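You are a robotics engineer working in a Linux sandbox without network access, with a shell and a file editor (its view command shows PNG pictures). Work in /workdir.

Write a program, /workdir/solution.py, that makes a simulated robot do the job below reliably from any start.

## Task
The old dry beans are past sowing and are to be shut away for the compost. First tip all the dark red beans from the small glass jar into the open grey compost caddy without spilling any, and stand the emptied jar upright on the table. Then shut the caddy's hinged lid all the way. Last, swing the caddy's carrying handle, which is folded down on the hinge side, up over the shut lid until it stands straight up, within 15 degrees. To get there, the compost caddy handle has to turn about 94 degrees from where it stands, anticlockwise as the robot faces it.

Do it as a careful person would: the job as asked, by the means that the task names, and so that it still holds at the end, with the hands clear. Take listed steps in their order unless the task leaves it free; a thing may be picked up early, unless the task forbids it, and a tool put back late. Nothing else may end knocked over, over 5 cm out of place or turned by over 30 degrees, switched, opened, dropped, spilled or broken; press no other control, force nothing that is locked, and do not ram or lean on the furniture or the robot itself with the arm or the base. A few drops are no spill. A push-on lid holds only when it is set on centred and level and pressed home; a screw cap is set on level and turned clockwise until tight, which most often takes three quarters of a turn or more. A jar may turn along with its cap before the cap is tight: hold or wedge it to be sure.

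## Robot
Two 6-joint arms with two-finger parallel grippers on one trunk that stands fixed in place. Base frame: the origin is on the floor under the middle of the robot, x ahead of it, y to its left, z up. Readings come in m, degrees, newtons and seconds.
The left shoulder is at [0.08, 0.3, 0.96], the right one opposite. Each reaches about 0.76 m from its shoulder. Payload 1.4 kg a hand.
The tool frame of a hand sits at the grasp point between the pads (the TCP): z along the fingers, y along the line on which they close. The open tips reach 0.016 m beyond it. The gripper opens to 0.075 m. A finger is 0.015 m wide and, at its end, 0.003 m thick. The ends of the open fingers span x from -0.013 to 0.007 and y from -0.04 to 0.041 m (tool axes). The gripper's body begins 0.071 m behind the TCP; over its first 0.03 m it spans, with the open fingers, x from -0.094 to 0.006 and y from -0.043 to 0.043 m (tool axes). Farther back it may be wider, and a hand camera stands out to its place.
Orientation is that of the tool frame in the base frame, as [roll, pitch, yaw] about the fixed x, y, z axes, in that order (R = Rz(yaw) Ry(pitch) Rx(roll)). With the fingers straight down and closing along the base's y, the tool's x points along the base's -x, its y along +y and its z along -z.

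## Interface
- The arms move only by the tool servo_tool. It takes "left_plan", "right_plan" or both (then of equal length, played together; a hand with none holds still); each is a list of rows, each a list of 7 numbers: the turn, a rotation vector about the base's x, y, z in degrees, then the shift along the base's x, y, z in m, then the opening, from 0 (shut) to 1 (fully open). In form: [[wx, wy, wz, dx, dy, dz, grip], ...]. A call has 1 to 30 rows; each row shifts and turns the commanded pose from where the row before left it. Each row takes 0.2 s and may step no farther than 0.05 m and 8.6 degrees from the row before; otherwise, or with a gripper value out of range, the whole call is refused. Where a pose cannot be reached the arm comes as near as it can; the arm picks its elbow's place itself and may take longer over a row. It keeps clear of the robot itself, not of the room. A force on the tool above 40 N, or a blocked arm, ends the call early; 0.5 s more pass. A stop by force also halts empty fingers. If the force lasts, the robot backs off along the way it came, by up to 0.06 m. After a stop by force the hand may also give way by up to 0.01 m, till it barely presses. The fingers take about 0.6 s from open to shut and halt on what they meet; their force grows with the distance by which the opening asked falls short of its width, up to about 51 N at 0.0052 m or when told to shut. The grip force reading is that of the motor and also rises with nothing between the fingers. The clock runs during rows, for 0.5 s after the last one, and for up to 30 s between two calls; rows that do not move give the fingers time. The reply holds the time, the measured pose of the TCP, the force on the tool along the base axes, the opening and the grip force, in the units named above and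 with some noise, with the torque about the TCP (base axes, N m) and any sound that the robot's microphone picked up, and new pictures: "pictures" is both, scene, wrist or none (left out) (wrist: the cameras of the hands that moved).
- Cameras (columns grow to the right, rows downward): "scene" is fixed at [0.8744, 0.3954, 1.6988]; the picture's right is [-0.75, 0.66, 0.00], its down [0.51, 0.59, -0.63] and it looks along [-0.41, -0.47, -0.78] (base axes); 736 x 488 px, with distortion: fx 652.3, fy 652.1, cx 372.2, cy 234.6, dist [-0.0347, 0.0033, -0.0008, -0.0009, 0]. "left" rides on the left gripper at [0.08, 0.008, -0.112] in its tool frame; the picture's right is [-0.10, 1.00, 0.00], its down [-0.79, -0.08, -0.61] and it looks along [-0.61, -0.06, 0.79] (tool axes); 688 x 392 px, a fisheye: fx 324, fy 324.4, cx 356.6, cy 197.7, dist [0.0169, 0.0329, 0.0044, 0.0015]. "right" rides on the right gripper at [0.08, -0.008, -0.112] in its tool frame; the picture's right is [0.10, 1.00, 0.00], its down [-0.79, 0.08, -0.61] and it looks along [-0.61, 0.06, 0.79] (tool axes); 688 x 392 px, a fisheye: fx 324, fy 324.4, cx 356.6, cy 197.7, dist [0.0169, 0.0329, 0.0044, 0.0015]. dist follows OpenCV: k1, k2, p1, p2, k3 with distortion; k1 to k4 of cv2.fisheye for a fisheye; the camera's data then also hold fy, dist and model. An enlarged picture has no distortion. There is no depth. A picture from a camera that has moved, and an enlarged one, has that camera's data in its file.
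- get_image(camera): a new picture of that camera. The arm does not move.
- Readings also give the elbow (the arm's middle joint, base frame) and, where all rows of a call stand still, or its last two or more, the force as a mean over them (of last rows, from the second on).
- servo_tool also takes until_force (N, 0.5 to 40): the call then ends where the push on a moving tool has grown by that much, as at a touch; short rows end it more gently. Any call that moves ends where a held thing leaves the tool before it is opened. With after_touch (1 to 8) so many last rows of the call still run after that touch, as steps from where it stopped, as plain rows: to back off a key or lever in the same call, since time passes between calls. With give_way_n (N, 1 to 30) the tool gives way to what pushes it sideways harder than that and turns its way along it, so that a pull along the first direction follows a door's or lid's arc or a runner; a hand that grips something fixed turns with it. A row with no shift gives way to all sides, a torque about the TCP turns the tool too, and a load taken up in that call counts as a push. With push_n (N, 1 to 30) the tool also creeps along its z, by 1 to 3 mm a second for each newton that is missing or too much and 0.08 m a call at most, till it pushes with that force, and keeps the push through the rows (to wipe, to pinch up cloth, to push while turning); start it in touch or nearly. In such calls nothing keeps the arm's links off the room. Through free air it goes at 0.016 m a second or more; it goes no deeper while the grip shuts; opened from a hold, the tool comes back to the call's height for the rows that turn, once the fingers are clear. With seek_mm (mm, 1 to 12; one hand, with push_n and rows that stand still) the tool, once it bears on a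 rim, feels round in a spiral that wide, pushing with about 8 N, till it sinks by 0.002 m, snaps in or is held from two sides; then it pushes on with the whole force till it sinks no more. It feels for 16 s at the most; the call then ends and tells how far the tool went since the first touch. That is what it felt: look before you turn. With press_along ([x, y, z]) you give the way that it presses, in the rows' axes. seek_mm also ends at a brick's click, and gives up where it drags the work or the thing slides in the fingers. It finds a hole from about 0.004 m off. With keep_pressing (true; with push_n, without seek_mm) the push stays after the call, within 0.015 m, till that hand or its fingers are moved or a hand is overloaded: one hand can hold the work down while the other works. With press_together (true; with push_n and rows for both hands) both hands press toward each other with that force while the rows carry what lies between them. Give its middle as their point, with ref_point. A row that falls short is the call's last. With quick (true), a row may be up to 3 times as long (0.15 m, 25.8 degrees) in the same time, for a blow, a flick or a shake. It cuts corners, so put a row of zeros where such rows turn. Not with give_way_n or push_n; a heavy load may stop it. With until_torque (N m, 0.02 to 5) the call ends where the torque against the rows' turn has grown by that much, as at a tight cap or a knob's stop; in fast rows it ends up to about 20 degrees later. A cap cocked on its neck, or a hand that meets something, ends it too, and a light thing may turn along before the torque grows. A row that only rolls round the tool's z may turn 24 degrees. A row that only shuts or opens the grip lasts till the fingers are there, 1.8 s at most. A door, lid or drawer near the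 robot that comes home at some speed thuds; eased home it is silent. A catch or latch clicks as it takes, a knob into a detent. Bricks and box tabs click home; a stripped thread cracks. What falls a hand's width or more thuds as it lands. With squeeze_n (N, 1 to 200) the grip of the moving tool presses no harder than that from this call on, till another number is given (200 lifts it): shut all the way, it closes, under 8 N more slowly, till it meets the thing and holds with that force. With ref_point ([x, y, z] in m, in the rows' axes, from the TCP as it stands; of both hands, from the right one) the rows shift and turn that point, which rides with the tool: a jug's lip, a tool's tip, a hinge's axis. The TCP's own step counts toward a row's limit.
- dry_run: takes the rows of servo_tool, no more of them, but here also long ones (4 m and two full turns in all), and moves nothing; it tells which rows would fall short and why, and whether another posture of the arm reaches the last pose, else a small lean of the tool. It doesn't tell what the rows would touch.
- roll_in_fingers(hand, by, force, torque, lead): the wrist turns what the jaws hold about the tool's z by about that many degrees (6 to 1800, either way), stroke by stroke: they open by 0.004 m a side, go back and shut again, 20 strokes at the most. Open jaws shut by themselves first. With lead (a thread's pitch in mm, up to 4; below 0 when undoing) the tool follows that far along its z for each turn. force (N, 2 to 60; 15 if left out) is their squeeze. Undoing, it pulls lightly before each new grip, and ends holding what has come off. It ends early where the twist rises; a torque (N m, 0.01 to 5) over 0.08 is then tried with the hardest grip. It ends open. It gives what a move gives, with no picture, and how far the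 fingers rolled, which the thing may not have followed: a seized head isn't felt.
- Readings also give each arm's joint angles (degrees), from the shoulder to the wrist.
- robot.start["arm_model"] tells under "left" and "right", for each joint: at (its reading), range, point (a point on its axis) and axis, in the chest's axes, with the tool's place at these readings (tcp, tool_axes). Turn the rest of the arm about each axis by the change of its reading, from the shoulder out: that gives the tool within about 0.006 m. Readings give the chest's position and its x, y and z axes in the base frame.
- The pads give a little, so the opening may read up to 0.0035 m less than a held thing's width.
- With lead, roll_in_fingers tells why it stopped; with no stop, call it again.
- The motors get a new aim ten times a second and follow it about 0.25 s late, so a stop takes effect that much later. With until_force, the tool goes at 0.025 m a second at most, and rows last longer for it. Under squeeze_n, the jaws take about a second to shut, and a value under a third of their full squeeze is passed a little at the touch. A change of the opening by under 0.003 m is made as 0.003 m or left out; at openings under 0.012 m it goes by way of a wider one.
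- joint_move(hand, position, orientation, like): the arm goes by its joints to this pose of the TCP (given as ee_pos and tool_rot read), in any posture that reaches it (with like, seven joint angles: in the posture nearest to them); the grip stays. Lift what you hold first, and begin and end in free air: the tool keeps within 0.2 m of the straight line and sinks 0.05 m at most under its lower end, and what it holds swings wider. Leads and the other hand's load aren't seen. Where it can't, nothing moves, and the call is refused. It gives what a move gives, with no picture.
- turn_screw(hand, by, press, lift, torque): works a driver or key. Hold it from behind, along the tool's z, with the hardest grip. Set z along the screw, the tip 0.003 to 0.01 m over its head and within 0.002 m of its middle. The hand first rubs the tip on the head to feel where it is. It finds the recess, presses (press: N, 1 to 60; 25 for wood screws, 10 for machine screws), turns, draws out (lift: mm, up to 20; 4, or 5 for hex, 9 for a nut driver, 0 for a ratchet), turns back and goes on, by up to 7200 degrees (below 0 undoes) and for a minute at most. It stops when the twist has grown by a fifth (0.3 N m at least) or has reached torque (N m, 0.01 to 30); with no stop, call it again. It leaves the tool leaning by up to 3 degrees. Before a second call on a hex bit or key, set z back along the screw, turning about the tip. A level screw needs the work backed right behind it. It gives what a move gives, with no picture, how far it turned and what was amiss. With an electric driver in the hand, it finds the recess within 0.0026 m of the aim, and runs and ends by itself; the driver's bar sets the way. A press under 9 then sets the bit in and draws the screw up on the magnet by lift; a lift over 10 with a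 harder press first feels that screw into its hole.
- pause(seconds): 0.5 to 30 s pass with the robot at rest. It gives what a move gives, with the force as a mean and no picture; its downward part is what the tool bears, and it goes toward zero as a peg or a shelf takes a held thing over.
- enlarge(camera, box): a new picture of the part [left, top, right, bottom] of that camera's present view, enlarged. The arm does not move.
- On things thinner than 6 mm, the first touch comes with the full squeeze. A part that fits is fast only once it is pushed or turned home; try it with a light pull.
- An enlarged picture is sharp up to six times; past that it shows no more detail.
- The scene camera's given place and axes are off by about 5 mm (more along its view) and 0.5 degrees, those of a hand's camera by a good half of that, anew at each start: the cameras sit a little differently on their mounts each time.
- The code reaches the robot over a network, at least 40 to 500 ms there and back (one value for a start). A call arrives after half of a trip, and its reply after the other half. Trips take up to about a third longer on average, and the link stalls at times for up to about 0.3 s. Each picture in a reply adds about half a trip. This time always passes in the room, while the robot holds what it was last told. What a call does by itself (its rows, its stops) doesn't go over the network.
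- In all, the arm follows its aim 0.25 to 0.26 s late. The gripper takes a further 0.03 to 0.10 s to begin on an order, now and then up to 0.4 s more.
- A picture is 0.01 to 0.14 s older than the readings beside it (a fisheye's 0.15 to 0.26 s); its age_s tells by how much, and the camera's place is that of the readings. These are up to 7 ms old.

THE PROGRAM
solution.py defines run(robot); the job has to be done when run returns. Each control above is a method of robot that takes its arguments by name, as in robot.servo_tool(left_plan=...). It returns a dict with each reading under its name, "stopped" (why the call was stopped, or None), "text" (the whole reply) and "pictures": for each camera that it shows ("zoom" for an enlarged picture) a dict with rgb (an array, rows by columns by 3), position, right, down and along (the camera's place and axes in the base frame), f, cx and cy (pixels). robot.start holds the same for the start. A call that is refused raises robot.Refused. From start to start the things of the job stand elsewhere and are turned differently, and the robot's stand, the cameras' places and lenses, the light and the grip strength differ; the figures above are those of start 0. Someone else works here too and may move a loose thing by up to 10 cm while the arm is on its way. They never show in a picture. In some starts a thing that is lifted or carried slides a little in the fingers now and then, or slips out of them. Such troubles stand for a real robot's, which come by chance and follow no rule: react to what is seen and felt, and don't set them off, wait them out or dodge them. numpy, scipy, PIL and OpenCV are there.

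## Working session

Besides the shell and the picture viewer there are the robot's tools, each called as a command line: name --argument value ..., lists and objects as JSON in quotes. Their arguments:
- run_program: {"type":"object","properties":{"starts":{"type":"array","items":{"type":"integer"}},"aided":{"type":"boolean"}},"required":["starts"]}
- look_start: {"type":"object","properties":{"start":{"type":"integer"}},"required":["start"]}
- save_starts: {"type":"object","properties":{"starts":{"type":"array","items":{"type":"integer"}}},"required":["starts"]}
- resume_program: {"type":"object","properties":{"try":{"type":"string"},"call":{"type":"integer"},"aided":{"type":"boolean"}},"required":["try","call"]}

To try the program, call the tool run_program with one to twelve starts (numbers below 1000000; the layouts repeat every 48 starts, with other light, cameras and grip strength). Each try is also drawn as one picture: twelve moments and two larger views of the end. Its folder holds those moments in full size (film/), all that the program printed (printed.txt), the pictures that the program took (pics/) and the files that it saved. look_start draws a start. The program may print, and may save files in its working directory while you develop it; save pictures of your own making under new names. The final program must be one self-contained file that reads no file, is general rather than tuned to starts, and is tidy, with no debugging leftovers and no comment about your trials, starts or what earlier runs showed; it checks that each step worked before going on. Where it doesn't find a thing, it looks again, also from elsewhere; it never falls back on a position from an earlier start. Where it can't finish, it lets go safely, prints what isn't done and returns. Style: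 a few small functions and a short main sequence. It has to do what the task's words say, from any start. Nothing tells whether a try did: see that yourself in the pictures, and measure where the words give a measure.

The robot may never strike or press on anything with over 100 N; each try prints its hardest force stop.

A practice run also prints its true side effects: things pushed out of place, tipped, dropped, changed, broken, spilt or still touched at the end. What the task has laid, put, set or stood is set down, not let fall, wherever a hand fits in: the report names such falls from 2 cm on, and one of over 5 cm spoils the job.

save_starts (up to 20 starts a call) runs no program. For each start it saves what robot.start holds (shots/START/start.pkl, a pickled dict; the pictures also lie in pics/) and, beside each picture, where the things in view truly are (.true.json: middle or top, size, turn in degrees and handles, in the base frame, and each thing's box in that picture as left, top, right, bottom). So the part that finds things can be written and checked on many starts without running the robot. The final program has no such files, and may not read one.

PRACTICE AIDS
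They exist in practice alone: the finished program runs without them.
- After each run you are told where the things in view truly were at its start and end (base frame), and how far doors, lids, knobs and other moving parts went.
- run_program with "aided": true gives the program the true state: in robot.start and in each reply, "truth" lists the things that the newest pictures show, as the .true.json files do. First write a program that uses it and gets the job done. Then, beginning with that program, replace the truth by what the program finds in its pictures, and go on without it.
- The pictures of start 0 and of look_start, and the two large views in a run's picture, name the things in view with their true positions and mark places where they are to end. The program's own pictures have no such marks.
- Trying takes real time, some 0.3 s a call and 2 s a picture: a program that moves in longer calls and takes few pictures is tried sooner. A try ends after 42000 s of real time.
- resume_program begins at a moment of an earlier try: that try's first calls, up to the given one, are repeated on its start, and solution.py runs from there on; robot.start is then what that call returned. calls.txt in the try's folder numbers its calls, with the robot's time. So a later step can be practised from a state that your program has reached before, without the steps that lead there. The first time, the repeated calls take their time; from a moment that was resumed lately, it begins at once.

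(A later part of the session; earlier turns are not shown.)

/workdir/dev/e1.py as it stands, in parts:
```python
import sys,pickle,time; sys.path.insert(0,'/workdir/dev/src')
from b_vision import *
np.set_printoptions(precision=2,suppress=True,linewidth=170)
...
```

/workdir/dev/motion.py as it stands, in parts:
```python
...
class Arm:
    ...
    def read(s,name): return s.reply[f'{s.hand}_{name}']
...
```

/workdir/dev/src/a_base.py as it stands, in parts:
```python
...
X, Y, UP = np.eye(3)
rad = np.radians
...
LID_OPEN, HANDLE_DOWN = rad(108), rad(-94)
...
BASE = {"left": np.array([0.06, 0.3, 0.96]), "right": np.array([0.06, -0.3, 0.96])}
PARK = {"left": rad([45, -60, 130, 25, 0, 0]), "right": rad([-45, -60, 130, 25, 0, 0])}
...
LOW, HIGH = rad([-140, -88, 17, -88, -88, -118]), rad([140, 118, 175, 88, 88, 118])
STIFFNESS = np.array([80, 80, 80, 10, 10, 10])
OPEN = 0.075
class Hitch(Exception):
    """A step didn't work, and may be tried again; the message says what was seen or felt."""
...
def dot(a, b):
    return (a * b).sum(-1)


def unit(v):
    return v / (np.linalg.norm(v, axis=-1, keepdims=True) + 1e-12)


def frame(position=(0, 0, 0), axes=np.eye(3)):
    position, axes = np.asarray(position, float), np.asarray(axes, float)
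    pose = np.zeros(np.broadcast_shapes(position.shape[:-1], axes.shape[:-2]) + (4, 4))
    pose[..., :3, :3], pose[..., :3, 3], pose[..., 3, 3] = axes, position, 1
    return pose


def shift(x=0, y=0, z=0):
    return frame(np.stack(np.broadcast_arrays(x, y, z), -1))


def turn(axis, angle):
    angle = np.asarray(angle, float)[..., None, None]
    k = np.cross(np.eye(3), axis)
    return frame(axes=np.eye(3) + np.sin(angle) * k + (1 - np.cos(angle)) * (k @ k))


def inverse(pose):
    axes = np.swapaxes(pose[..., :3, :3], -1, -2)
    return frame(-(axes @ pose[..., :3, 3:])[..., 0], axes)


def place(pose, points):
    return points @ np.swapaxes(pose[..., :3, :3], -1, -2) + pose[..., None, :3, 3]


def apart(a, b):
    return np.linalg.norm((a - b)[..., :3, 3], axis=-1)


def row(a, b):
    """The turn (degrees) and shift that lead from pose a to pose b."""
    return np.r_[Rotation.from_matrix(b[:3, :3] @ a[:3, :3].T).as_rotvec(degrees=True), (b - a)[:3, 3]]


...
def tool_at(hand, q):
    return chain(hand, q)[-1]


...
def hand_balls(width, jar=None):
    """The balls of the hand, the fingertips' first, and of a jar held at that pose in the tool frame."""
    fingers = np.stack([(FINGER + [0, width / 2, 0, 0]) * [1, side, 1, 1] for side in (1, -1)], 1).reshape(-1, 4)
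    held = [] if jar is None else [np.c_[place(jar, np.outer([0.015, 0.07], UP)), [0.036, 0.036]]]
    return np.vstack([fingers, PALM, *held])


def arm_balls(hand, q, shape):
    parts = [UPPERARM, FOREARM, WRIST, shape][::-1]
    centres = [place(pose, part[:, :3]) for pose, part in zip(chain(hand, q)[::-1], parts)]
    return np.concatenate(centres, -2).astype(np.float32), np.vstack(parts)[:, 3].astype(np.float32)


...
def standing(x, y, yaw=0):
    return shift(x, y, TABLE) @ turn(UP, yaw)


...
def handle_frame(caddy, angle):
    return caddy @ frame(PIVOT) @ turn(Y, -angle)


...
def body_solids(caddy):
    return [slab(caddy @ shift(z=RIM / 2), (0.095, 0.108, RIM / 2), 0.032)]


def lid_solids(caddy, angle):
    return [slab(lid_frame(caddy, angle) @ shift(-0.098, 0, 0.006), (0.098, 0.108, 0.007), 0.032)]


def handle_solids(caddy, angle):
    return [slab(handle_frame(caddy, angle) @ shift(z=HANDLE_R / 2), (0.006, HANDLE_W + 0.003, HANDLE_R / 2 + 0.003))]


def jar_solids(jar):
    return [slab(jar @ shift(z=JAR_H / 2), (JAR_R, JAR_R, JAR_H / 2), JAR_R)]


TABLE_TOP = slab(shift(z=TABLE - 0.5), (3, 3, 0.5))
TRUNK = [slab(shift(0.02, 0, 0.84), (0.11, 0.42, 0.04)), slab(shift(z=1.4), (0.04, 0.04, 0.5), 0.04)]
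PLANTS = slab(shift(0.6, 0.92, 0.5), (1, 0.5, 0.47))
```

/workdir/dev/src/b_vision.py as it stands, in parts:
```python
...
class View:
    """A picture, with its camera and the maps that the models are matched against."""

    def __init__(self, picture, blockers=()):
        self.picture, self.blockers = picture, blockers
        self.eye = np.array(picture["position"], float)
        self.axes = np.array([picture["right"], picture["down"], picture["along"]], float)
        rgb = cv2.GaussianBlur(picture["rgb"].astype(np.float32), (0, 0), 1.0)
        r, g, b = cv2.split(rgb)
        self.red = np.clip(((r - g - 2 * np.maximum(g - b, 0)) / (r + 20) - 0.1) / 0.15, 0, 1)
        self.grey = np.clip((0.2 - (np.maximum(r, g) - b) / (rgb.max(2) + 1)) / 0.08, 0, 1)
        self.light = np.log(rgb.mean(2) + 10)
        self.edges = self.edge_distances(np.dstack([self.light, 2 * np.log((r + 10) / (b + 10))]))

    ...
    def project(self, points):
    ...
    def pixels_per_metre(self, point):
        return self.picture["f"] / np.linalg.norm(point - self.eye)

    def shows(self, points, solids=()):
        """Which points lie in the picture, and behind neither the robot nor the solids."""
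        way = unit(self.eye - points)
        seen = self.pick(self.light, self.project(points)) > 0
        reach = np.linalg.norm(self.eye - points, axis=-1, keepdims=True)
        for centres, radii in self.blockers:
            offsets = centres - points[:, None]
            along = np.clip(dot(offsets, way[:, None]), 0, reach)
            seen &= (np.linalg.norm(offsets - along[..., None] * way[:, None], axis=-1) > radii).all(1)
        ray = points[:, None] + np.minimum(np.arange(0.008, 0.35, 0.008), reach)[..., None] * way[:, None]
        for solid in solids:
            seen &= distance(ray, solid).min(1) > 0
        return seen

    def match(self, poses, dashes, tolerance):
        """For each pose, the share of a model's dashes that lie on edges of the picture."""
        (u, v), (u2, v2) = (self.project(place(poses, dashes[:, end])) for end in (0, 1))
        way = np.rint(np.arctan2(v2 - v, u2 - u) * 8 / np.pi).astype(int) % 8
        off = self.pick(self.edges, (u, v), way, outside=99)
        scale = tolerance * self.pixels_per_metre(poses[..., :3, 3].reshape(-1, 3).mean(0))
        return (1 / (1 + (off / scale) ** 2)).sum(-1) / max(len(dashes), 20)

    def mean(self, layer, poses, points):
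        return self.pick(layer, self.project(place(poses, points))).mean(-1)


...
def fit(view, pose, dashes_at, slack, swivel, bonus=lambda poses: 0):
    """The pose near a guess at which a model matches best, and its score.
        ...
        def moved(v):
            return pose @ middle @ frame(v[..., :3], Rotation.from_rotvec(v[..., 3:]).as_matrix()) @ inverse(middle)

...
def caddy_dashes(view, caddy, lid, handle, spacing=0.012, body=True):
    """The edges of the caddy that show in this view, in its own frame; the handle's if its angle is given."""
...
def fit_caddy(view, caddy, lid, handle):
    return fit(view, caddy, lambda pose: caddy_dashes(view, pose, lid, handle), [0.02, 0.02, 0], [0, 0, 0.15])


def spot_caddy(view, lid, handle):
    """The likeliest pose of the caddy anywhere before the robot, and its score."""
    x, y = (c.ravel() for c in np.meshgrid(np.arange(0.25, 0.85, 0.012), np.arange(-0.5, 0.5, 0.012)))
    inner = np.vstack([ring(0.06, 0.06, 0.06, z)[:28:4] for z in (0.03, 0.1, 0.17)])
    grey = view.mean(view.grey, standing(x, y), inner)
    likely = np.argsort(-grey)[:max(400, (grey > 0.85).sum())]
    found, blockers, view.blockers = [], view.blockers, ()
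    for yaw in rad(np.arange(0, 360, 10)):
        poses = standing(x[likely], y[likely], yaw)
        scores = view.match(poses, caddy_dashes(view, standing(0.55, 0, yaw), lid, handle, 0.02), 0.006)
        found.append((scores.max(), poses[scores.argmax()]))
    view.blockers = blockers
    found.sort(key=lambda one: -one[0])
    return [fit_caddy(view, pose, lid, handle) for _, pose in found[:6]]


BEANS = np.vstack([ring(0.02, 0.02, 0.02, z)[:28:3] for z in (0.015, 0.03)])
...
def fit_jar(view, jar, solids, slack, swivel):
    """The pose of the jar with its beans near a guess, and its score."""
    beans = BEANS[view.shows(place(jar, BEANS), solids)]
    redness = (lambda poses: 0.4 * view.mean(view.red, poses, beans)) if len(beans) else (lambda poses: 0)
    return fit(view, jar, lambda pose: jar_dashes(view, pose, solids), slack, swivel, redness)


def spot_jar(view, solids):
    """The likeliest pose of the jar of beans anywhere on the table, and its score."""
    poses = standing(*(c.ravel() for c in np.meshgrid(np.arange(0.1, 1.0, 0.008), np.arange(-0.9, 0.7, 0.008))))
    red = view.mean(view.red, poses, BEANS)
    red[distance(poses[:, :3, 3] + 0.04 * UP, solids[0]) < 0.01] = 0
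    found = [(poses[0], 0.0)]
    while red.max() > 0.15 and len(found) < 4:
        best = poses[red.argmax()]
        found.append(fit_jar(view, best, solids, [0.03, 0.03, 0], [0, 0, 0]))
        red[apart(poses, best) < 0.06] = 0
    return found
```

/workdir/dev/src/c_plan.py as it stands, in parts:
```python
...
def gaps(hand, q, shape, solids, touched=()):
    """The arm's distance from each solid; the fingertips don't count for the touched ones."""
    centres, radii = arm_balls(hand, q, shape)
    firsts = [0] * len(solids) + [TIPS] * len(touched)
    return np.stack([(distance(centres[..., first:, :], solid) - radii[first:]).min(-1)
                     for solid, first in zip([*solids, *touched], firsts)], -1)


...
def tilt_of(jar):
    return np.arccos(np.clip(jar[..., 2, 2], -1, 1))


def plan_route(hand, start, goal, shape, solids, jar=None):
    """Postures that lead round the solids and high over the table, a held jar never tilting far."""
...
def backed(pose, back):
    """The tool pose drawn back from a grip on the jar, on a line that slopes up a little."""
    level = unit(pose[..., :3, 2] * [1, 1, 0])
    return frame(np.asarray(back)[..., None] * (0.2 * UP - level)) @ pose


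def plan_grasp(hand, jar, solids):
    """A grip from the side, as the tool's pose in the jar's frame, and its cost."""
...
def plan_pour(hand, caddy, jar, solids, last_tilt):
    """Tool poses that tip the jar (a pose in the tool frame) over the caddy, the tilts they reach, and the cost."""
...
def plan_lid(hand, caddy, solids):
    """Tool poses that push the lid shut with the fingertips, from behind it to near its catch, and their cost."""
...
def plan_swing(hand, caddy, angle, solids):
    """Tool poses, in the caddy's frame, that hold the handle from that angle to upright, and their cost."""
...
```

View /workdir/dev/v.png

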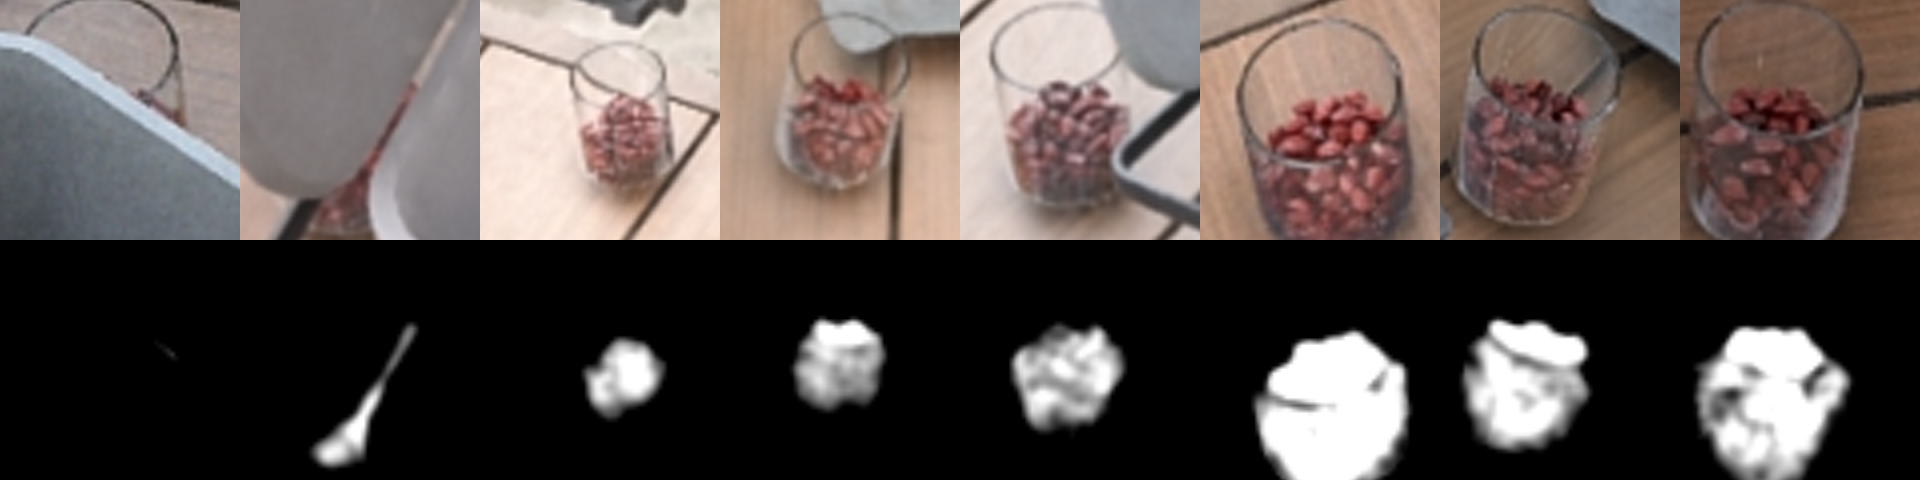

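```bash
cd /workdir/dev/src; python - <<'E'
s=open('b_vision.py').read()
s=s.replace('''    def __init__(self, picture, blockers=()):
        self.picture, self.blockers = picture, blockers
        self.eye = np.array(picture["position"], float)
''','''    def __init__(self, picture, blockers=(), correction=0):
        self.picture, self.blockers = picture, blockers
        self.eye = np.array(picture["position"], float) + correction
''')
s=s.replace('''            seen &= (np.linalg.norm(offsets - along[..., None] * way[:, None], axis=-1) > radii).all(1)
''','''            beside = np.linalg.norm(offsets - along[..., None] * way[:, None], axis=-1) > radii
            seen &= (beside | (np.linalg.norm(centres - self.eye, axis=-1) < 0.04)).all(1)
''')
s=s.replace("    return [fit_caddy(view, pose, lid, handle) for _, pose in found[:6]]","    return max((fit_caddy(view, pose, lid, handle) for _, pose in found[:6]), key=lambda one: one[1])")
s=s.replace('''        red[apart(poses, best) < 0.06] = 0
    return found
''','''        red[apart(poses, best) < 0.06] = 0
    return max(found, key=lambda one: one[1])


def handle_angle(view, caddy, lid):
    """The handle's angle at which its strap matches best, and its score."""
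    angles = rad(np.arange(-98, 99, 1.5))
    scores = [view.match(caddy, caddy_dashes(view, caddy, lid, angle, 0.008, body=False), 0.002) for angle in angles]
    return angles[np.argmax(scores)], max(scores)
''')
open('b_vision.py','w').write(s)
E
cat > d_motion.py <<'E'
from b_vision import *
from c_plan import *


# ---------------------------------------------------------------- moving

def resample(path, at):
    return np.stack([np.interp(at, np.arange(len(path)), column) for column in np.transpose(path)], -1)


class Arm:
    """One arm. Its goal is the posture wanted; its aim lies off that by what the soft joints give."""

    def __init__(self, robot, hand):
        self.robot, self.hand, self.reply = robot, hand, robot.start
        self.goal = self.aim = self.posture
        self.trim, self.load, self.opening, self.jar, self.clicked = 0, 0.0, OPEN, None, False

    @property
    def pose(self):
        axes = Rotation.from_euler("xyz", self.reply[self.hand + "_tool_rot"], degrees=True).as_matrix()
        return frame(self.reply[self.hand + "_ee_pos"], axes)

    @property
    def posture(self):
        return posture(self.hand, self.pose)

    @property
    def width(self):
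        return self.reply[self.hand + "_gripper_width"]

    @property
    def shape(self):
        return hand_balls(self.width, self.jar)

    def send(self, rows, **options):
        rows = [[*map(float, step), self.opening / OPEN] for step in rows]
        self.reply = self.robot.servo_tool(**{self.hand + "_plan": rows}, **options)
        self.clicked |= "click" in self.reply["text"]
        if self.reply["stopped"] or "out of reach" in self.reply["text"]:
            self.goal, self.aim, self.trim = self.posture, self.posture, 0
            raise Hitch(f"the {self.hand} arm stopped: {self.reply['stopped'] or 'out of reach'}")

    def follow(self, path, pace=1.0):
        """Go through these postures, easing in and out."""
        self.goal, path = path[-1], resample([self.goal, *path], np.linspace(0, len(path), 4 * len(path) + 4))
        height = tool_at(self.hand, path[:, None] + 1e-4 * np.eye(7, 6))[..., 2, 3]
        sag = self.load * (height[:, :6] - height[:, 6:]) / 1e-4 / STIFFNESS
        aims = np.vstack([self.aim, np.clip(path + sag + self.trim, LOW, HIGH)])
        poses = tool_at(self.hand, aims)
        sizes = [max(np.linalg.norm(step[:3]) / 7, np.linalg.norm(step[3:]) / 0.04, 1e-6) for step in map(row, poses, poses[1:])]
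        run = np.r_[0, np.cumsum(sizes)]
        t = np.linspace(0, 1, int(1.5 * run[-1] / pace) + 3)
        poses = tool_at(self.hand, resample(aims, np.interp(run[-1] * t * t * (3 - 2 * t), run, np.arange(len(run)))))
        rows = list(map(row, poses, poses[1:]))
        for part in np.array_split(rows, -(-len(rows) // 30)):
            self.send(part)
        self.aim = aims[-1]

    def glide(self, pose, pace=0.4):
        """Go to a pose in a straight line."""
        start = tool_at(self.hand, self.goal)
        steps = np.outer(np.linspace(0.2, 1, 5), row(start, pose))
        axes = Rotation.from_rotvec(steps[:, :3], degrees=True).as_matrix() @ start[:3, :3]
        self.follow(posture(self.hand, frame(start[:3, 3] + steps[:, 3:], axes)), pace)

    def travel(self, goal, solids, pace=1.0):
        """Go to a posture round the solids."""
        self.trim = 0
        self.follow(plan_route(self.hand, self.goal, goal, self.shape, solids, self.jar), pace)

    def settle(self, within=0.003):
        """Trim the aim until friction and sag no longer keep the tool from its goal."""
        for gain in (0.8, 1.0, 1.2, 1.2, 1.2, 1.2):
            if apart(self.pose, tool_at(self.hand, self.goal)) < within:
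                return
            self.trim = np.clip(self.trim + gain * (self.goal - self.posture), -0.06, 0.06)
            self.follow([self.goal])

    def grip(self, opening, squeeze=200):
        self.opening = opening
        self.send(np.zeros((3, 6)), squeeze_n=squeeze)

    def park(self, solids):
        if np.abs(self.goal - PARK[self.hand]).max() < 0.01:
            return
        self.travel(PARK[self.hand], solids)
        pose = tool_at(self.hand, self.goal)
        angles = Rotation.from_matrix(pose[:3, :3]).as_euler("xyz", degrees=True)
        self.reply = self.robot.joint_move(hand=self.hand, position=pose[:3, 3].tolist(), orientation=angles.tolist())


class Scene:
    """The robot's arms, and what it knows of the caddy and the jar."""

    def __init__(self, robot):
        self.robot, self.arms = robot, [Arm(robot, hand) for hand in BASE]
        self.caddy = self.jar = self.hold = None
        self.lid, self.handle, self.full = LID_OPEN, HANDLE_DOWN, True
        self.correction, self.last_tilt = np.zeros(3), rad(122)

    @property
    def carrier(self):
        return next((arm for arm in self.arms if arm.jar is not None), None)

    def solids(self, lid=True, handle=True, jar=True):
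        solids = []
        if self.caddy is not None:
            solids += body_solids(self.caddy) + lid * lid_solids(self.caddy, self.lid) + handle * handle_solids(self.caddy, self.handle)
        if jar and self.jar is not None and not self.carrier:
            solids += jar_solids(self.jar)
        return solids + TRUNK + [PLANTS]

    def view(self, camera="scene", picture=None):
        picture = picture or self.robot.get_image(camera=camera)["pictures"][camera]
        blockers = [arm_balls(arm.hand, arm.posture, arm.shape) for arm in self.arms]
        return View(picture, blockers, self.correction * (camera == "scene"))

    def close_up(self, view, centre, radius):
        u, v = view.project(centre)
        half = radius * view.pixels_per_metre(centre)
        rows, columns = view.light.shape
        box = np.clip([u - 1.5 * half, v - half, u + 1.5 * half, v + half], 0, [columns, rows] * 2)
        return self.view(picture=self.robot.enlarge(camera="scene", box=box.astype(int).tolist())["pictures"]["zoom"])

    def update(self, view):
        """Bring the caddy and the jar up to date from a view; say whether either has moved."""
        before = self.caddy, self.jar
        pose, score = (None, 0) if self.caddy is None else fit_caddy(view, self.caddy, self.lid, self.handle)
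        if score < 0.45:
            pose, score = max((pose, score), spot_caddy(view, self.lid, self.handle), key=lambda one: one[1])
        if score > 0.38:
            self.caddy = pose
        if self.full and not self.carrier:
            pose, score = spot_jar(view, self.solids(handle=False, jar=False))
            if score > 0.6:
                self.jar = pose
        return [old is not None and apart(old, new) > 0.015 for old, new in zip(before, (self.caddy, self.jar))]

    def park(self):
        for arm in self.arms:
            arm.park(self.solids())

    def look_round(self, found):
        """Look from the scene camera, then through each hand from several sides, until found() holds."""
        self.park()
        self.update(self.view())
        for bearing in rad([10, -25, 40]):
            for lookout in rad([[0, 0, 80, 70, 0, 0], [0, 5, 80, 85, 0, 0]]):
                for arm, inward in zip(self.arms[::-1], (1, -1)):
                    if found():
                        return
                    goal = lookout + inward * bearing * np.eye(6)[0]
                    if gaps(arm.hand, goal, arm.shape, self.solids()).min() > 0.04:
                        arm.travel(goal, self.solids())
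                        caddy = self.caddy
                        self.update(self.view(arm.hand))
                        self.caddy = self.caddy if caddy is None else caddy
                        arm.park(self.solids())
        if not found():
            raise Hitch("no camera shows the caddy and the jar")


# ---------------------------------------------------------------- the steps

def cheapest(scene, plan):
    """The arm for which plan(hand) costs least, and that plan."""
    arm, (poses, cost) = min(((arm, plan(arm.hand)) for arm in scene.arms), key=lambda pair: pair[1][1])
    for other in scene.arms:
        if other is not arm:
            other.park(scene.solids())
    return arm, poses


def sight_jar(scene, arm, guess, slack):
    """The jar's pose as the hand's own camera sees it."""
    view, solids = scene.view(arm.hand), scene.solids(handle=False, jar=False)
    pose, score = fit_jar(view, guess, solids, [slack, slack, 0.02], [0.06, 0.06, 0])
    if score < 0.55:
        raise Hitch("the jar isn't where the hand expects it")
    return frame(place(pose, 0.06 * UP[None])[0] - 0.06 * UP)


def take_jar(scene):
    """Close a hand on the jar, steering by its camera; return the arm."""
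    scene.jar = None
    scene.update(scene.view())
    if scene.jar is None or scene.caddy is None:
        scene.look_round(lambda: scene.jar is not None and scene.caddy is not None)
    arm, hold = cheapest(scene, lambda hand: plan_grasp(hand, scene.jar, scene.solids(jar=False)))
    arm.grip(OPEN)
    hover = shift(z=0.07) @ backed(scene.jar @ hold, 0.15) @ turn(Y, rad(25))
    arm.travel(posture(arm.hand, hover), scene.solids())
    if any(scene.update(scene.view())):
        raise Hitch("the jar or the caddy has moved")
    seen = scene.jar
    jar = sight_jar(scene, arm, seen, 0.04)
    arm.glide(backed(standing(*jar[:2, 3]) @ hold, 0.1), pace=0.7)
    try:
        for back, slack in ((0.09, 0.03), (0.045, 0.015), (0, 0.008)):
            arm.glide(backed(jar @ hold, back))
            arm.settle()
            jar = sight_jar(scene, arm, jar, slack)
        arm.glide(jar @ hold)
        arm.settle()
        arm.grip(0)
        if not 0.055 < arm.width < 0.071:
            raise Hitch("the fingers have missed the jar")
        jar = sight_jar(scene, arm, jar, 0.008)
    except Hitch:
        let_go(scene, arm)
        raise
    offset = 0.75 * (jar - seen)[:3, 3] * [1, 1, 0]
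    scene.correction, scene.caddy = scene.correction + offset, frame(offset) @ scene.caddy
    arm.jar = inverse(arm.pose) @ jar
    arm.jar[1, 3] = 0
    scene.jar = arm.pose @ arm.jar
    return arm


def let_go(scene, arm):
    arm.jar, arm.load = None, 0.0
    arm.grip(OPEN)
    arm.glide(backed(tool_at(arm.hand, arm.goal), 0.09))
    arm.glide(shift(z=0.05) @ backed(tool_at(arm.hand, arm.goal), 0.02))


def lower_jar(scene, arm):
    """Lower the jar onto its place until the table bears it, and let go."""
    down = scene.jar @ inverse(arm.jar)
    arm.glide(shift(z=0.02) @ down)
    arm.settle()
    arm.load = 0.0
    arm.glide(shift(z=-0.004) @ down, pace=0.1)
    for _ in range(4):
        height = arm.pose[2, 3]
        if height < down[2, 3] + 0.001:
            break
        arm.glide(shift(z=-0.005) @ tool_at(arm.hand, arm.goal), pace=0.1)
    arm.goal, arm.trim = arm.posture, 0
    arm.follow([arm.goal])
    let_go(scene, arm)


def pick_up(scene):
    arm = take_jar(scene)
    grasp = arm.pose
    depth = dot((grasp - scene.jar)[:3, 3], unit(grasp[:3, 2] * [1, 1, 0]))
    arm.load = 2.2
    arm.glide(shift(z=0.015) @ backed(grasp, 0.005), pace=0.2)
    if depth < -0.005 or grasp[2, 3] - scene.jar[2, 3] > 0.07:
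        scene.jar = frame(0.045 * unit((BASE[arm.hand] - grasp[:3, 3]) * [1, 1, 0])) @ scene.jar
        lower_jar(scene, arm)
        return pick_up(scene)
    arm.glide(shift(z=0.05) @ backed(grasp, 0.02))
    arm.settle(0.006)
    return arm


def beans_left(scene, arm):
    view = scene.view(arm.hand)
    return view.mean(view.red, arm.pose @ arm.jar, BEANS) > 0.1


def tip_beans(scene):
    arm = scene.carrier or pick_up(scene)
    poses, _ = plan_pour(arm.hand, scene.caddy, arm.jar, scene.solids(), scene.last_tilt)
    path = posture(arm.hand, poses)
    arm.travel(path[0], scene.solids(), pace=0.7)
    arm.settle(0.006)
    if scene.update(scene.view())[0]:
        raise Hitch("the caddy has moved")
    arm.follow(path[1:6], pace=0.5)
    arm.settle(0.005)
    arm.follow(path[6:], pace=0.2)
    arm.load = 1.2
    arm.settle()
    arm.send(np.zeros((8, 6)))
    arm.follow(path[::-1], pace=0.6)
    if beans_left(scene, arm):
        scene.last_tilt += rad(5)
        raise Hitch("there are beans left in the jar")
    scene.full = False


def stand_jar(scene):
    arm = scene.carrier
    above = shift(z=0.05) @ backed(scene.jar @ inverse(arm.jar), 0.02)
    arm.travel(posture(arm.hand, above), scene.solids(), pace=0.7)
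    lower_jar(scene, arm)
    scene.park()


def shut_lid(scene):
    scene.update(scene.view())
    arm, poses = cheapest(scene, lambda hand: plan_lid(hand, scene.caddy, scene.solids(lid=False) + [TABLE_TOP]))
    path = posture(arm.hand, poses)
    arm.grip(0)
    arm.travel(path[0], scene.solids())
    if scene.update(scene.view())[0]:
        raise Hitch("the caddy has moved")
    arm.clicked = False
    arm.follow(path[1:], pace=0.5)
    scene.lid = 0
    for force in (3, 6, 10, 15, 21, 28):
        if not arm.clicked:
            arm.load = -force
            arm.follow([arm.goal], pace=0.3)
    arm.load = 0.0
    arm.glide(shift(z=0.03) @ poses[-1] @ shift(z=-0.02))
    if not arm.clicked:
        raise Hitch("the lid's catch hasn't clicked")


def measure_handle(scene):
    view = scene.view()
    scene.update(view)
    view = scene.close_up(view, scene.caddy[:3, 3] + 0.18 * UP, 0.2)
    caddy, _ = fit_caddy(view, scene.caddy, scene.lid, None)
    scene.handle, score = handle_angle(view, caddy, scene.lid)
    return scene.handle


def sight_handle(scene, arm, caddy, grasp):
    view = scene.view(arm.hand)
    pose, score = fit(view, caddy, lambda at: caddy_dashes(view, at, scene.lid, scene.handle, 0.005), [0.02] * 3, [0.06] * 3)
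    return frame((pose @ grasp - caddy @ grasp)[:3, 3]) @ caddy if score > 0.35 else caddy


def raise_handle(scene):
    scene.park()
    angle = measure_handle(scene)
    arm, swing = cheapest(scene, lambda hand: plan_swing(hand, scene.caddy, angle, scene.solids(handle=False) + [TABLE_TOP]))
    caddy = scene.caddy
    arm.grip(0.045)
    arm.travel(posture(arm.hand, caddy @ swing[0] @ shift(z=-0.06)), scene.solids())
    try:
        for back in (0.06, 0.03):
            arm.glide(caddy @ swing[0] @ shift(z=-back))
            arm.settle()
            caddy = sight_handle(scene, arm, caddy, swing[0])
        arm.glide(caddy @ swing[0])
        arm.settle()
        arm.grip(0, squeeze=10)
        if not 0.003 < arm.width < 0.025:
            raise Hitch("the fingers have missed the handle")
        arm.follow(posture(arm.hand, caddy @ swing[1:]), pace=0.4)
        scene.handle = 0
        for _ in range(3):
            arm.settle(0.005)
            if abs(measure_handle(scene)) < rad(3):
                break
            back = handle_frame(caddy, -scene.handle) @ inverse(handle_frame(caddy, 0))
            arm.glide(back @ tool_at(arm.hand, arm.goal), pace=0.3)
    finally:
        arm.grip(0.045)
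        arm.glide(tool_at(arm.hand, arm.goal) @ shift(z=-0.06))
    scene.park()
    if abs(measure_handle(scene)) > rad(9):
        raise Hitch("the handle doesn't stand straight up")


def find_things(scene):
    scene.update(scene.view(picture=scene.robot.start["pictures"]["scene"]))
    scene.park()


def persist(step, scene, tries=5):
    for _ in range(tries):
        try:
            step(scene)
            return True
        except Hitch as hitch:
            print(f"{step.__name__}: {hitch}")
            for arm in scene.arms:
                if arm.jar is not None and arm.width < 0.05:
                    let_go(scene, arm)
    return False


def run(robot):
    scene = Scene(robot)
    for step in (find_things, tip_beans, stand_jar, shut_lid, raise_handle):
        if not persist(step, scene):
            print("Not done:", step.__name__)
            return
E
cat > ../build.py <<'E'
import re
out=''
for f in ('a_base','b_vision','c_plan','d_motion'):
    s=open(f'/workdir/dev/src/{f}.py').read()
    out+=re.sub(r'from [abc]_\w+ import \*\n','',s)
open('/workdir/dev/main.py','w').write(out)
E
cat > ../wrap.py <<'E'
"""Logging harness round main.py (development only)."""
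import sys,pickle,time,traceback,functools,numpy as np
sys.path.insert(0,'/workdir/dev')
import main as M
np.set_printoptions(precision=3,suppress=True,linewidth=200)
LOG=open('log.txt','w'); REC=[]; S={}
def log(*a): print('%5.1f'%S.get('t',0),*a,file=LOG,flush=True)
def truth(name):
    return S.get('truth',{}).get(name)
class Spy:
    def __init__(s,r): s.r=r; s.start=r.start; s.Refused=r.Refused; s.note(r.start,'start'); s.n=0
    def note(s,o,what):
        S['t']=o.get('time_s',S.get('t',0))
        for t in o.get('truth') or []: S.setdefault('truth',{})[t['name']]=t
        ex=[l for l in o['text'].split('\n') if l and not l.startswith(('time_s','left_','right_','chest')) and 'allow a turn' not in l] if what in('servo_tool','joint_move') else []
        if ex: log('   !',S.get('n'),[e[:230] for e in ex if 'picture' not in e and 'truth' not in e])
    def __getattr__(s,k):
        def f(**kw):
            o=getattr(s.r,k)(**kw); s.n+=1; S['n']=s.n; s.note(o,k); return o
        return f
def hook(owner,name,after):
    f=getattr(owner,name)
    @functools.wraps(f)
    def g(*a,**k):
        t=time.time(); o=f(*a,**k); after(o,time.time()-t,*a,**k); return o
    setattr(owner,name,g)
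def tj():
    t=truth('jar of bean seeds'); return None if t is None else np.array(t['centre'])
def tc():
    c,l=truth('compost caddy'),truth('compost caddy lid')
    if c is None: return None
    d=np.array(l['pivot'][:2])-c['centre'][:2]; return M.standing(*c['centre'][:2],np.arctan2(d[1],d[0]))
def mm(v): return (np.asarray(v)*1000).round().astype(int)
def ej(p): return mm(p[:3,3]+.043*p[:3,2]-tj()) if tj() is not None and p is not None else None
def ec(p):
    if tc() is None or p is None: return None
    r=M.row(tc(),p); return np.r_[mm(r[3:]),round(r[2])]
def now(n): t=truth(n); return t and t['now']
def on_view(v,dt,scene,camera='scene',picture=None):
    a=[a for a in scene.arms if a.hand==camera]; c=scene.carrier
    REC.append(dict(n=S.get('n',0),step=S.get('step'),camera=camera,picture=v.picture,blockers=v.blockers,correction=scene.correction,truth=dict(S.get('truth',{})),caddy=scene.caddy,jar=scene.jar,lid=scene.lid,handle=scene.handle,pose=a[0].pose if a else None,held=c and c.pose@c.jar,fits=[]))
    if c: log('   held jar err',ej(c.pose@c.jar),'tilt %.0f'%np.degrees(M.tilt_of(c.pose@c.jar)),(truth('jar of bean seeds') or {}).get('tilt'),'w',c.width)
def install():
    hook(M.Scene,'view',on_view)
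    hook(M.Scene,'update',lambda o,dt,s,v:log('update',o,'caddy',ec(s.caddy),'jar',None if s.carrier else ej(s.jar),'scores',[round(f[2],2) for f in REC[-1]['fits']]))
    hook(M,'fit',lambda o,dt,v,p,*a,**k:REC[-1]['fits'].append((p,o[0],o[1])))
    hook(M,'sight_jar',lambda o,dt,s,a,g,sl:log('sight_jar',S['n'],'moved',mm((o-g)[:3,3]),'err',ej(o),'inhand',mm(M.place(M.inverse(a.pose),(o[:3,3]+[0,0,.06])[None])[0]),'%.2f'%REC[-1]['fits'][-1][2]))
    hook(M,'sight_handle',lambda o,dt,s,a,c,g:log('sight_handle',S['n'],'moved',mm((o-c)[:3,3]),'err',ec(o),'%.2f'%REC[-1]['fits'][-1][2]))
    hook(M,'handle_angle',lambda o,dt,*a:log('handle %.1f'%np.degrees(o[0]),'%.2f'%o[1],'true',now('compost caddy handle'),'lid',now('compost caddy lid')))
    hook(M,'beans_left',lambda o,dt,*a:log('beans_left',o))
    for n in ('plan_grasp','plan_lid','plan_swing'): hook(M,n,lambda o,dt,h,*a,n=n:log(n,h,'%.1f'%o[1]))
    def pp(o,dt,h,c,j,so,t):
        u=(o[0]@j)[:,2,:3]; log('plan_pour %.1f'%o[1],'side',np.degrees(np.arctan2(-u[:,1],-u[:,0]))[[0,7,-1]].round(),'gap',mm(M.gaps(h,M.posture(h,o[0]),M.hand_balls(.066,j),so).min()))
    hook(M,'plan_pour',pp)
    hook(M,'plan_route',lambda o,dt,h,a,b,sh,so,j=None:log('route',h,'gap',mm(M.gaps(h,o,sh,so).min()),'table',mm(M.gaps(h,o,sh,[M.TABLE_TOP]).min()),'%.1fs'%dt))
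    f=M.Arm.settle
    def settle(a,*x,**k):
        n=S['n']; e=mm((a.pose-M.tool_at(a.hand,a.goal))[:3,3]); f(a,*x,**k); log('   settle',e,'->',mm((a.pose-M.tool_at(a.hand,a.goal))[:3,3]),S['n']-n,np.degrees(a.trim+np.zeros(6)).round(1))
    M.Arm.settle=settle
    hook(M.Arm,'grip',lambda o,dt,a,w,**k:log('grip',a.hand,w,'->',a.width))
    for n in ('find_things','tip_beans','stand_jar','shut_lid','raise_handle','lower_jar','let_go'):
        def mk(f,n=n):
            @functools.wraps(f)
            def g(*a,**k):
                log('==',n,'call',S.get('n',0))
                if n not in('lower_jar','let_go'): S['step']=n
                try: return f(*a,**k)
                except M.Hitch as e: log('HITCH',n,e); raise
            return g
        setattr(M,n,mk(getattr(M,n)))
def run(robot):
    install(); t=time.time()
    try: M.run(Spy(robot))
    except Exception: log(traceback.format_exc()); print('CRASH',traceback.format_exc()[-300:])
    log('end real %.0f'%(time.time()-t)); pickle.dump(REC,open('rec.pkl','wb'))
E
cd ..; python build.py; cat > ../solution.py <<'E'
import sys; sys.path.insert(0,'/workdir/dev')
from wrap import run
E
python -c "import main"
```

```text
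(no output)
```

run_program --starts '[35]' --aided true

```text
start 35: the program ran to its end; ended at 221 s after 90 calls; force stops 0; side effects: none; picture: runs/017_start35/film.png
truly, at the start (base frame, m): jar of bean seeds middle [0.666, -0.191, 0.783], turned -11.0 degrees; compost caddy middle [0.55, 0.071, 0.834], turned 26.0 degrees; patio table top [0.682, 0.209, 0.74], turned -45.0 degrees; compost caddy lid middle [0.494, 0.188, 1.019], turned to 108.0 degrees (shut 0.0, open 108.0); compost caddy handle middle [0.51, 0.155, 0.893], turned to -94.0 degrees (shut -94.0, open 94.0); garden trowel middle [0.612, 0.464, 0.755], turned -37.0 degrees; sponge middle [0.117, 0.491, 0.756]; watering can middle [0.297, 0.636, 0.846], turned 135.0 degrees; leaf stalk middle [0.615, 0.646, 1.02], turned to -0.0 degrees (shut 0.0, open 60.0); elephant ear plant middle [0.743, 0.558, 0.898], turned -45.0 degrees; grey clay pot middle [0.742, 0.559, 0.812], turned -45.0 degrees
truly, at the end (base frame, m): jar of bean seeds middle [0.667, -0.19, 0.783], turned -11.0 degrees; compost caddy middle [0.558, 0.069, 0.834], turned 26.0 degrees; patio table top [0.682, 0.209, 0.74], turned -45.0 degrees; compost caddy lid middle [0.559, 0.068, 0.935], turned to -0.0 degrees (shut 0.0, open 108.0); compost caddy handle middle [0.556, 0.074, 0.994], turned to -3.1 degrees (shut -94.0, open 94.0); watering can middle [0.297, 0.636, 0.846], turned 135.0 degrees; sponge middle [0.117, 0.491, 0.756]
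truly, parts that move: compost caddy lid turns from 0 (shut) to 108 (open) degrees: 108 at the start, -0 to 108 on the way, -0 at the end; compost caddy handle turns from -94 (shut) to 94 (open) degrees: -94 at the start, -94 to -2.9 on the way, -3.1 at the end; leaf stalk turns from 0 (shut) to 60 (open) degrees: -0 at the start, -0 to -0 on the way, -0 at the end
```

```bash
cd /workdir; ls; ls dev dev/src; wc -l dev/src/*.py; cat dev/wrap.py; cat dev/build.py; cat solution.py
```

```text
dev
pics
runs
shots
solution.py
start0
dev:
__pycache__
a.txt
b.txt
build.py
core.py
e1.py
e2.py
e3.py
e4.py
kin.py
layouts.pkl
lib.py
m0.png
m1.png
main.py
mont.py
motion.py
src
t2.py
t3.py
t4.py
t5.py
t6.py
t7.py
t8.py
tab.py
v.png
v1.py
v2.png
v2.py
v3.py
v4.py
wrap.py

dev/src:
a_base.py
b_vision.py
c_plan.py
d_motion.py
  213 dev/src/a_base.py
  209 dev/src/b_vision.py
  176 dev/src/c_plan.py
  386 dev/src/d_motion.py
  984 total
"""Logging harness round main.py (development only)."""
import sys,pickle,time,traceback,functools,numpy as np
sys.path.insert(0,'/workdir/dev')
import main as M
np.set_printoptions(precision=3,suppress=True,linewidth=200)
LOG=open('log.txt','w'); REC=[]; S={}
def log(*a): print('%5.1f'%S.get('t',0),*a,file=LOG,flush=True)
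def truth(name):
    return S.get('truth',{}).get(name)
class Spy:
    def __init__(s,r): s.r=r; s.start=r.start; s.Refused=r.Refused; s.note(r.start,'start'); s.n=0
    def note(s,o,what):
        S['t']=o.get('time_s',S.get('t',0))
        for t in o.get('truth') or []: S.setdefault('truth',{})[t['name']]=t
        ex=[l for l in o['text'].split('\n') if l and not l.startswith(('time_s','left_','right_','chest')) and 'allow a turn' not in l] if what in('servo_tool','joint_move') else []
        if ex: log('   !',S.get('n'),[e[:230] for e in ex if 'picture' not in e and 'truth' not in e])
    def __getattr__(s,k):
        def f(**kw):
            o=getattr(s.r,k)(**kw); s.n+=1; S['n']=s.n; s.note(o,k); return o
        return f
def hook(owner,name,after):
    f=getattr(owner,name)
    @functools.wraps(f)
    def g(*a,**k):
        t=time.time(); o=f(*a,**k); after(o,time.time()-t,*a,**k); return o
    setattr(owner,name,g)
def tj():
    t=truth('jar of bean seeds'); return None if t is None else np.array(t['centre'])
def tc():
    c,l=truth('compost caddy'),truth('compost caddy lid')
    if c is None: return None
    d=np.array(l['pivot'][:2])-c['centre'][:2]; return M.standing(*c['centre'][:2],np.arctan2(d[1],d[0]))
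def mm(v): return (np.asarray(v)*1000).round().astype(int)
def ej(p): return mm(p[:3,3]+.043*p[:3,2]-tj()) if tj() is not None and p is not None else None
def ec(p):
    if tc() is None or p is None: return None
    r=M.row(tc(),p); return np.r_[mm(r[3:]),round(r[2])]
def now(n): t=truth(n); return t and t['now']
def on_view(v,dt,scene,camera='scene',picture=None):
    a=[a for a in scene.arms if a.hand==camera]; c=scene.carrier
    REC.append(dict(n=S.get('n',0),step=S.get('step'),camera=camera,picture=v.picture,blockers=v.blockers,correction=scene.correction,truth=dict(S.get('truth',{})),caddy=scene.caddy,jar=scene.jar,lid=scene.lid,handle=scene.handle,pose=a[0].pose if a else None,held=c and c.pose@c.jar,fits=[]))
    if c: log('   held jar err',ej(c.pose@c.jar),'tilt %.0f'%np.degrees(M.tilt_of(c.pose@c.jar)),(truth('jar of bean seeds') or {}).get('tilt'),'w',c.width)
def install():
    hook(M.Scene,'view',on_view)
    hook(M.Scene,'update',lambda o,dt,s,v:log('update',o,'caddy',ec(s.caddy),'jar',None if s.carrier else ej(s.jar),'scores',[round(f[2],2) for f in REC[-1]['fits']]))
    hook(M,'fit',lambda o,dt,v,p,*a,**k:REC[-1]['fits'].append((p,o[0],o[1])))
    hook(M,'sight_jar',lambda o,dt,s,a,g,sl:log('sight_jar',S['n'],'moved',mm((o-g)[:3,3]),'err',ej(o),'inhand',mm(M.place(M.inverse(a.pose),(o[:3,3]+[0,0,.06])[None])[0]),'%.2f'%REC[-1]['fits'][-1][2]))
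    hook(M,'sight_handle',lambda o,dt,s,a,c,g:log('sight_handle',S['n'],'moved',mm((o-c)[:3,3]),'err',ec(o),'%.2f'%REC[-1]['fits'][-1][2]))
    hook(M,'handle_angle',lambda o,dt,*a:log('handle %.1f'%np.degrees(o[0]),'%.2f'%o[1],'true',now('compost caddy handle'),'lid',now('compost caddy lid')))
    hook(M,'beans_left',lambda o,dt,*a:log('beans_left',o))
    for n in ('plan_grasp','plan_lid','plan_swing'): hook(M,n,lambda o,dt,h,*a,n=n:log(n,h,'%.1f'%o[1]))
    def pp(o,dt,h,c,j,so,t):
        u=(o[0]@j)[:,2,:3]; log('plan_pour %.1f'%o[1],'side',np.degrees(np.arctan2(-u[:,1],-u[:,0]))[[0,7,-1]].round(),'gap',mm(M.gaps(h,M.posture(h,o[0]),M.hand_balls(.066,j),so).min()))
    hook(M,'plan_pour',pp)
    hook(M,'plan_route',lambda o,dt,h,a,b,sh,so,j=None:log('route',h,'gap',mm(M.gaps(h,o,sh,so).min()),'table',mm(M.gaps(h,o,sh,[M.TABLE_TOP]).min()),'%.1fs'%dt))
    f=M.Arm.settle
    def settle(a,*x,**k):
        n=S['n']; e=mm((a.pose-M.tool_at(a.hand,a.goal))[:3,3]); f(a,*x,**k); log('   settle',e,'->',mm((a.pose-M.tool_at(a.hand,a.goal))[:3,3]),S['n']-n,np.degrees(a.trim+np.zeros(6)).round(1))
    M.Arm.settle=settle
    hook(M.Arm,'grip',lambda o,dt,a,w,**k:log('grip',a.hand,w,'->',a.width))
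    for n in ('find_things','tip_beans','stand_jar','shut_lid','raise_handle','lower_jar','let_go'):
        def mk(f,n=n):
            @functools.wraps(f)
            def g(*a,**k):
                log('==',n,'call',S.get('n',0))
                if n not in('lower_jar','let_go'): S['step']=n
                try: return f(*a,**k)
                except M.Hitch as e: log('HITCH',n,e); raise
            return g
        setattr(M,n,mk(getattr(M,n)))
def run(robot):
    install(); t=time.time()
    try: M.run(Spy(robot))
    except Exception: log(traceback.format_exc()); print('CRASH',traceback.format_exc()[-300:])
    log('end real %.0f'%(time.time()-t)); pickle.dump(REC,open('rec.pkl','wb'))
import re
out=''
for f in ('a_base','b_vision','c_plan','d_motion'):
    s=open(f'/workdir/dev/src/{f}.py').read()
    out+=re.sub(r'from [abc]_\w+ import \*\n','',s)
open('/workdir/dev/main.py','w').write(out)
import sys; sys.path.insert(0,'/workdir/dev')
from wrap import run
```

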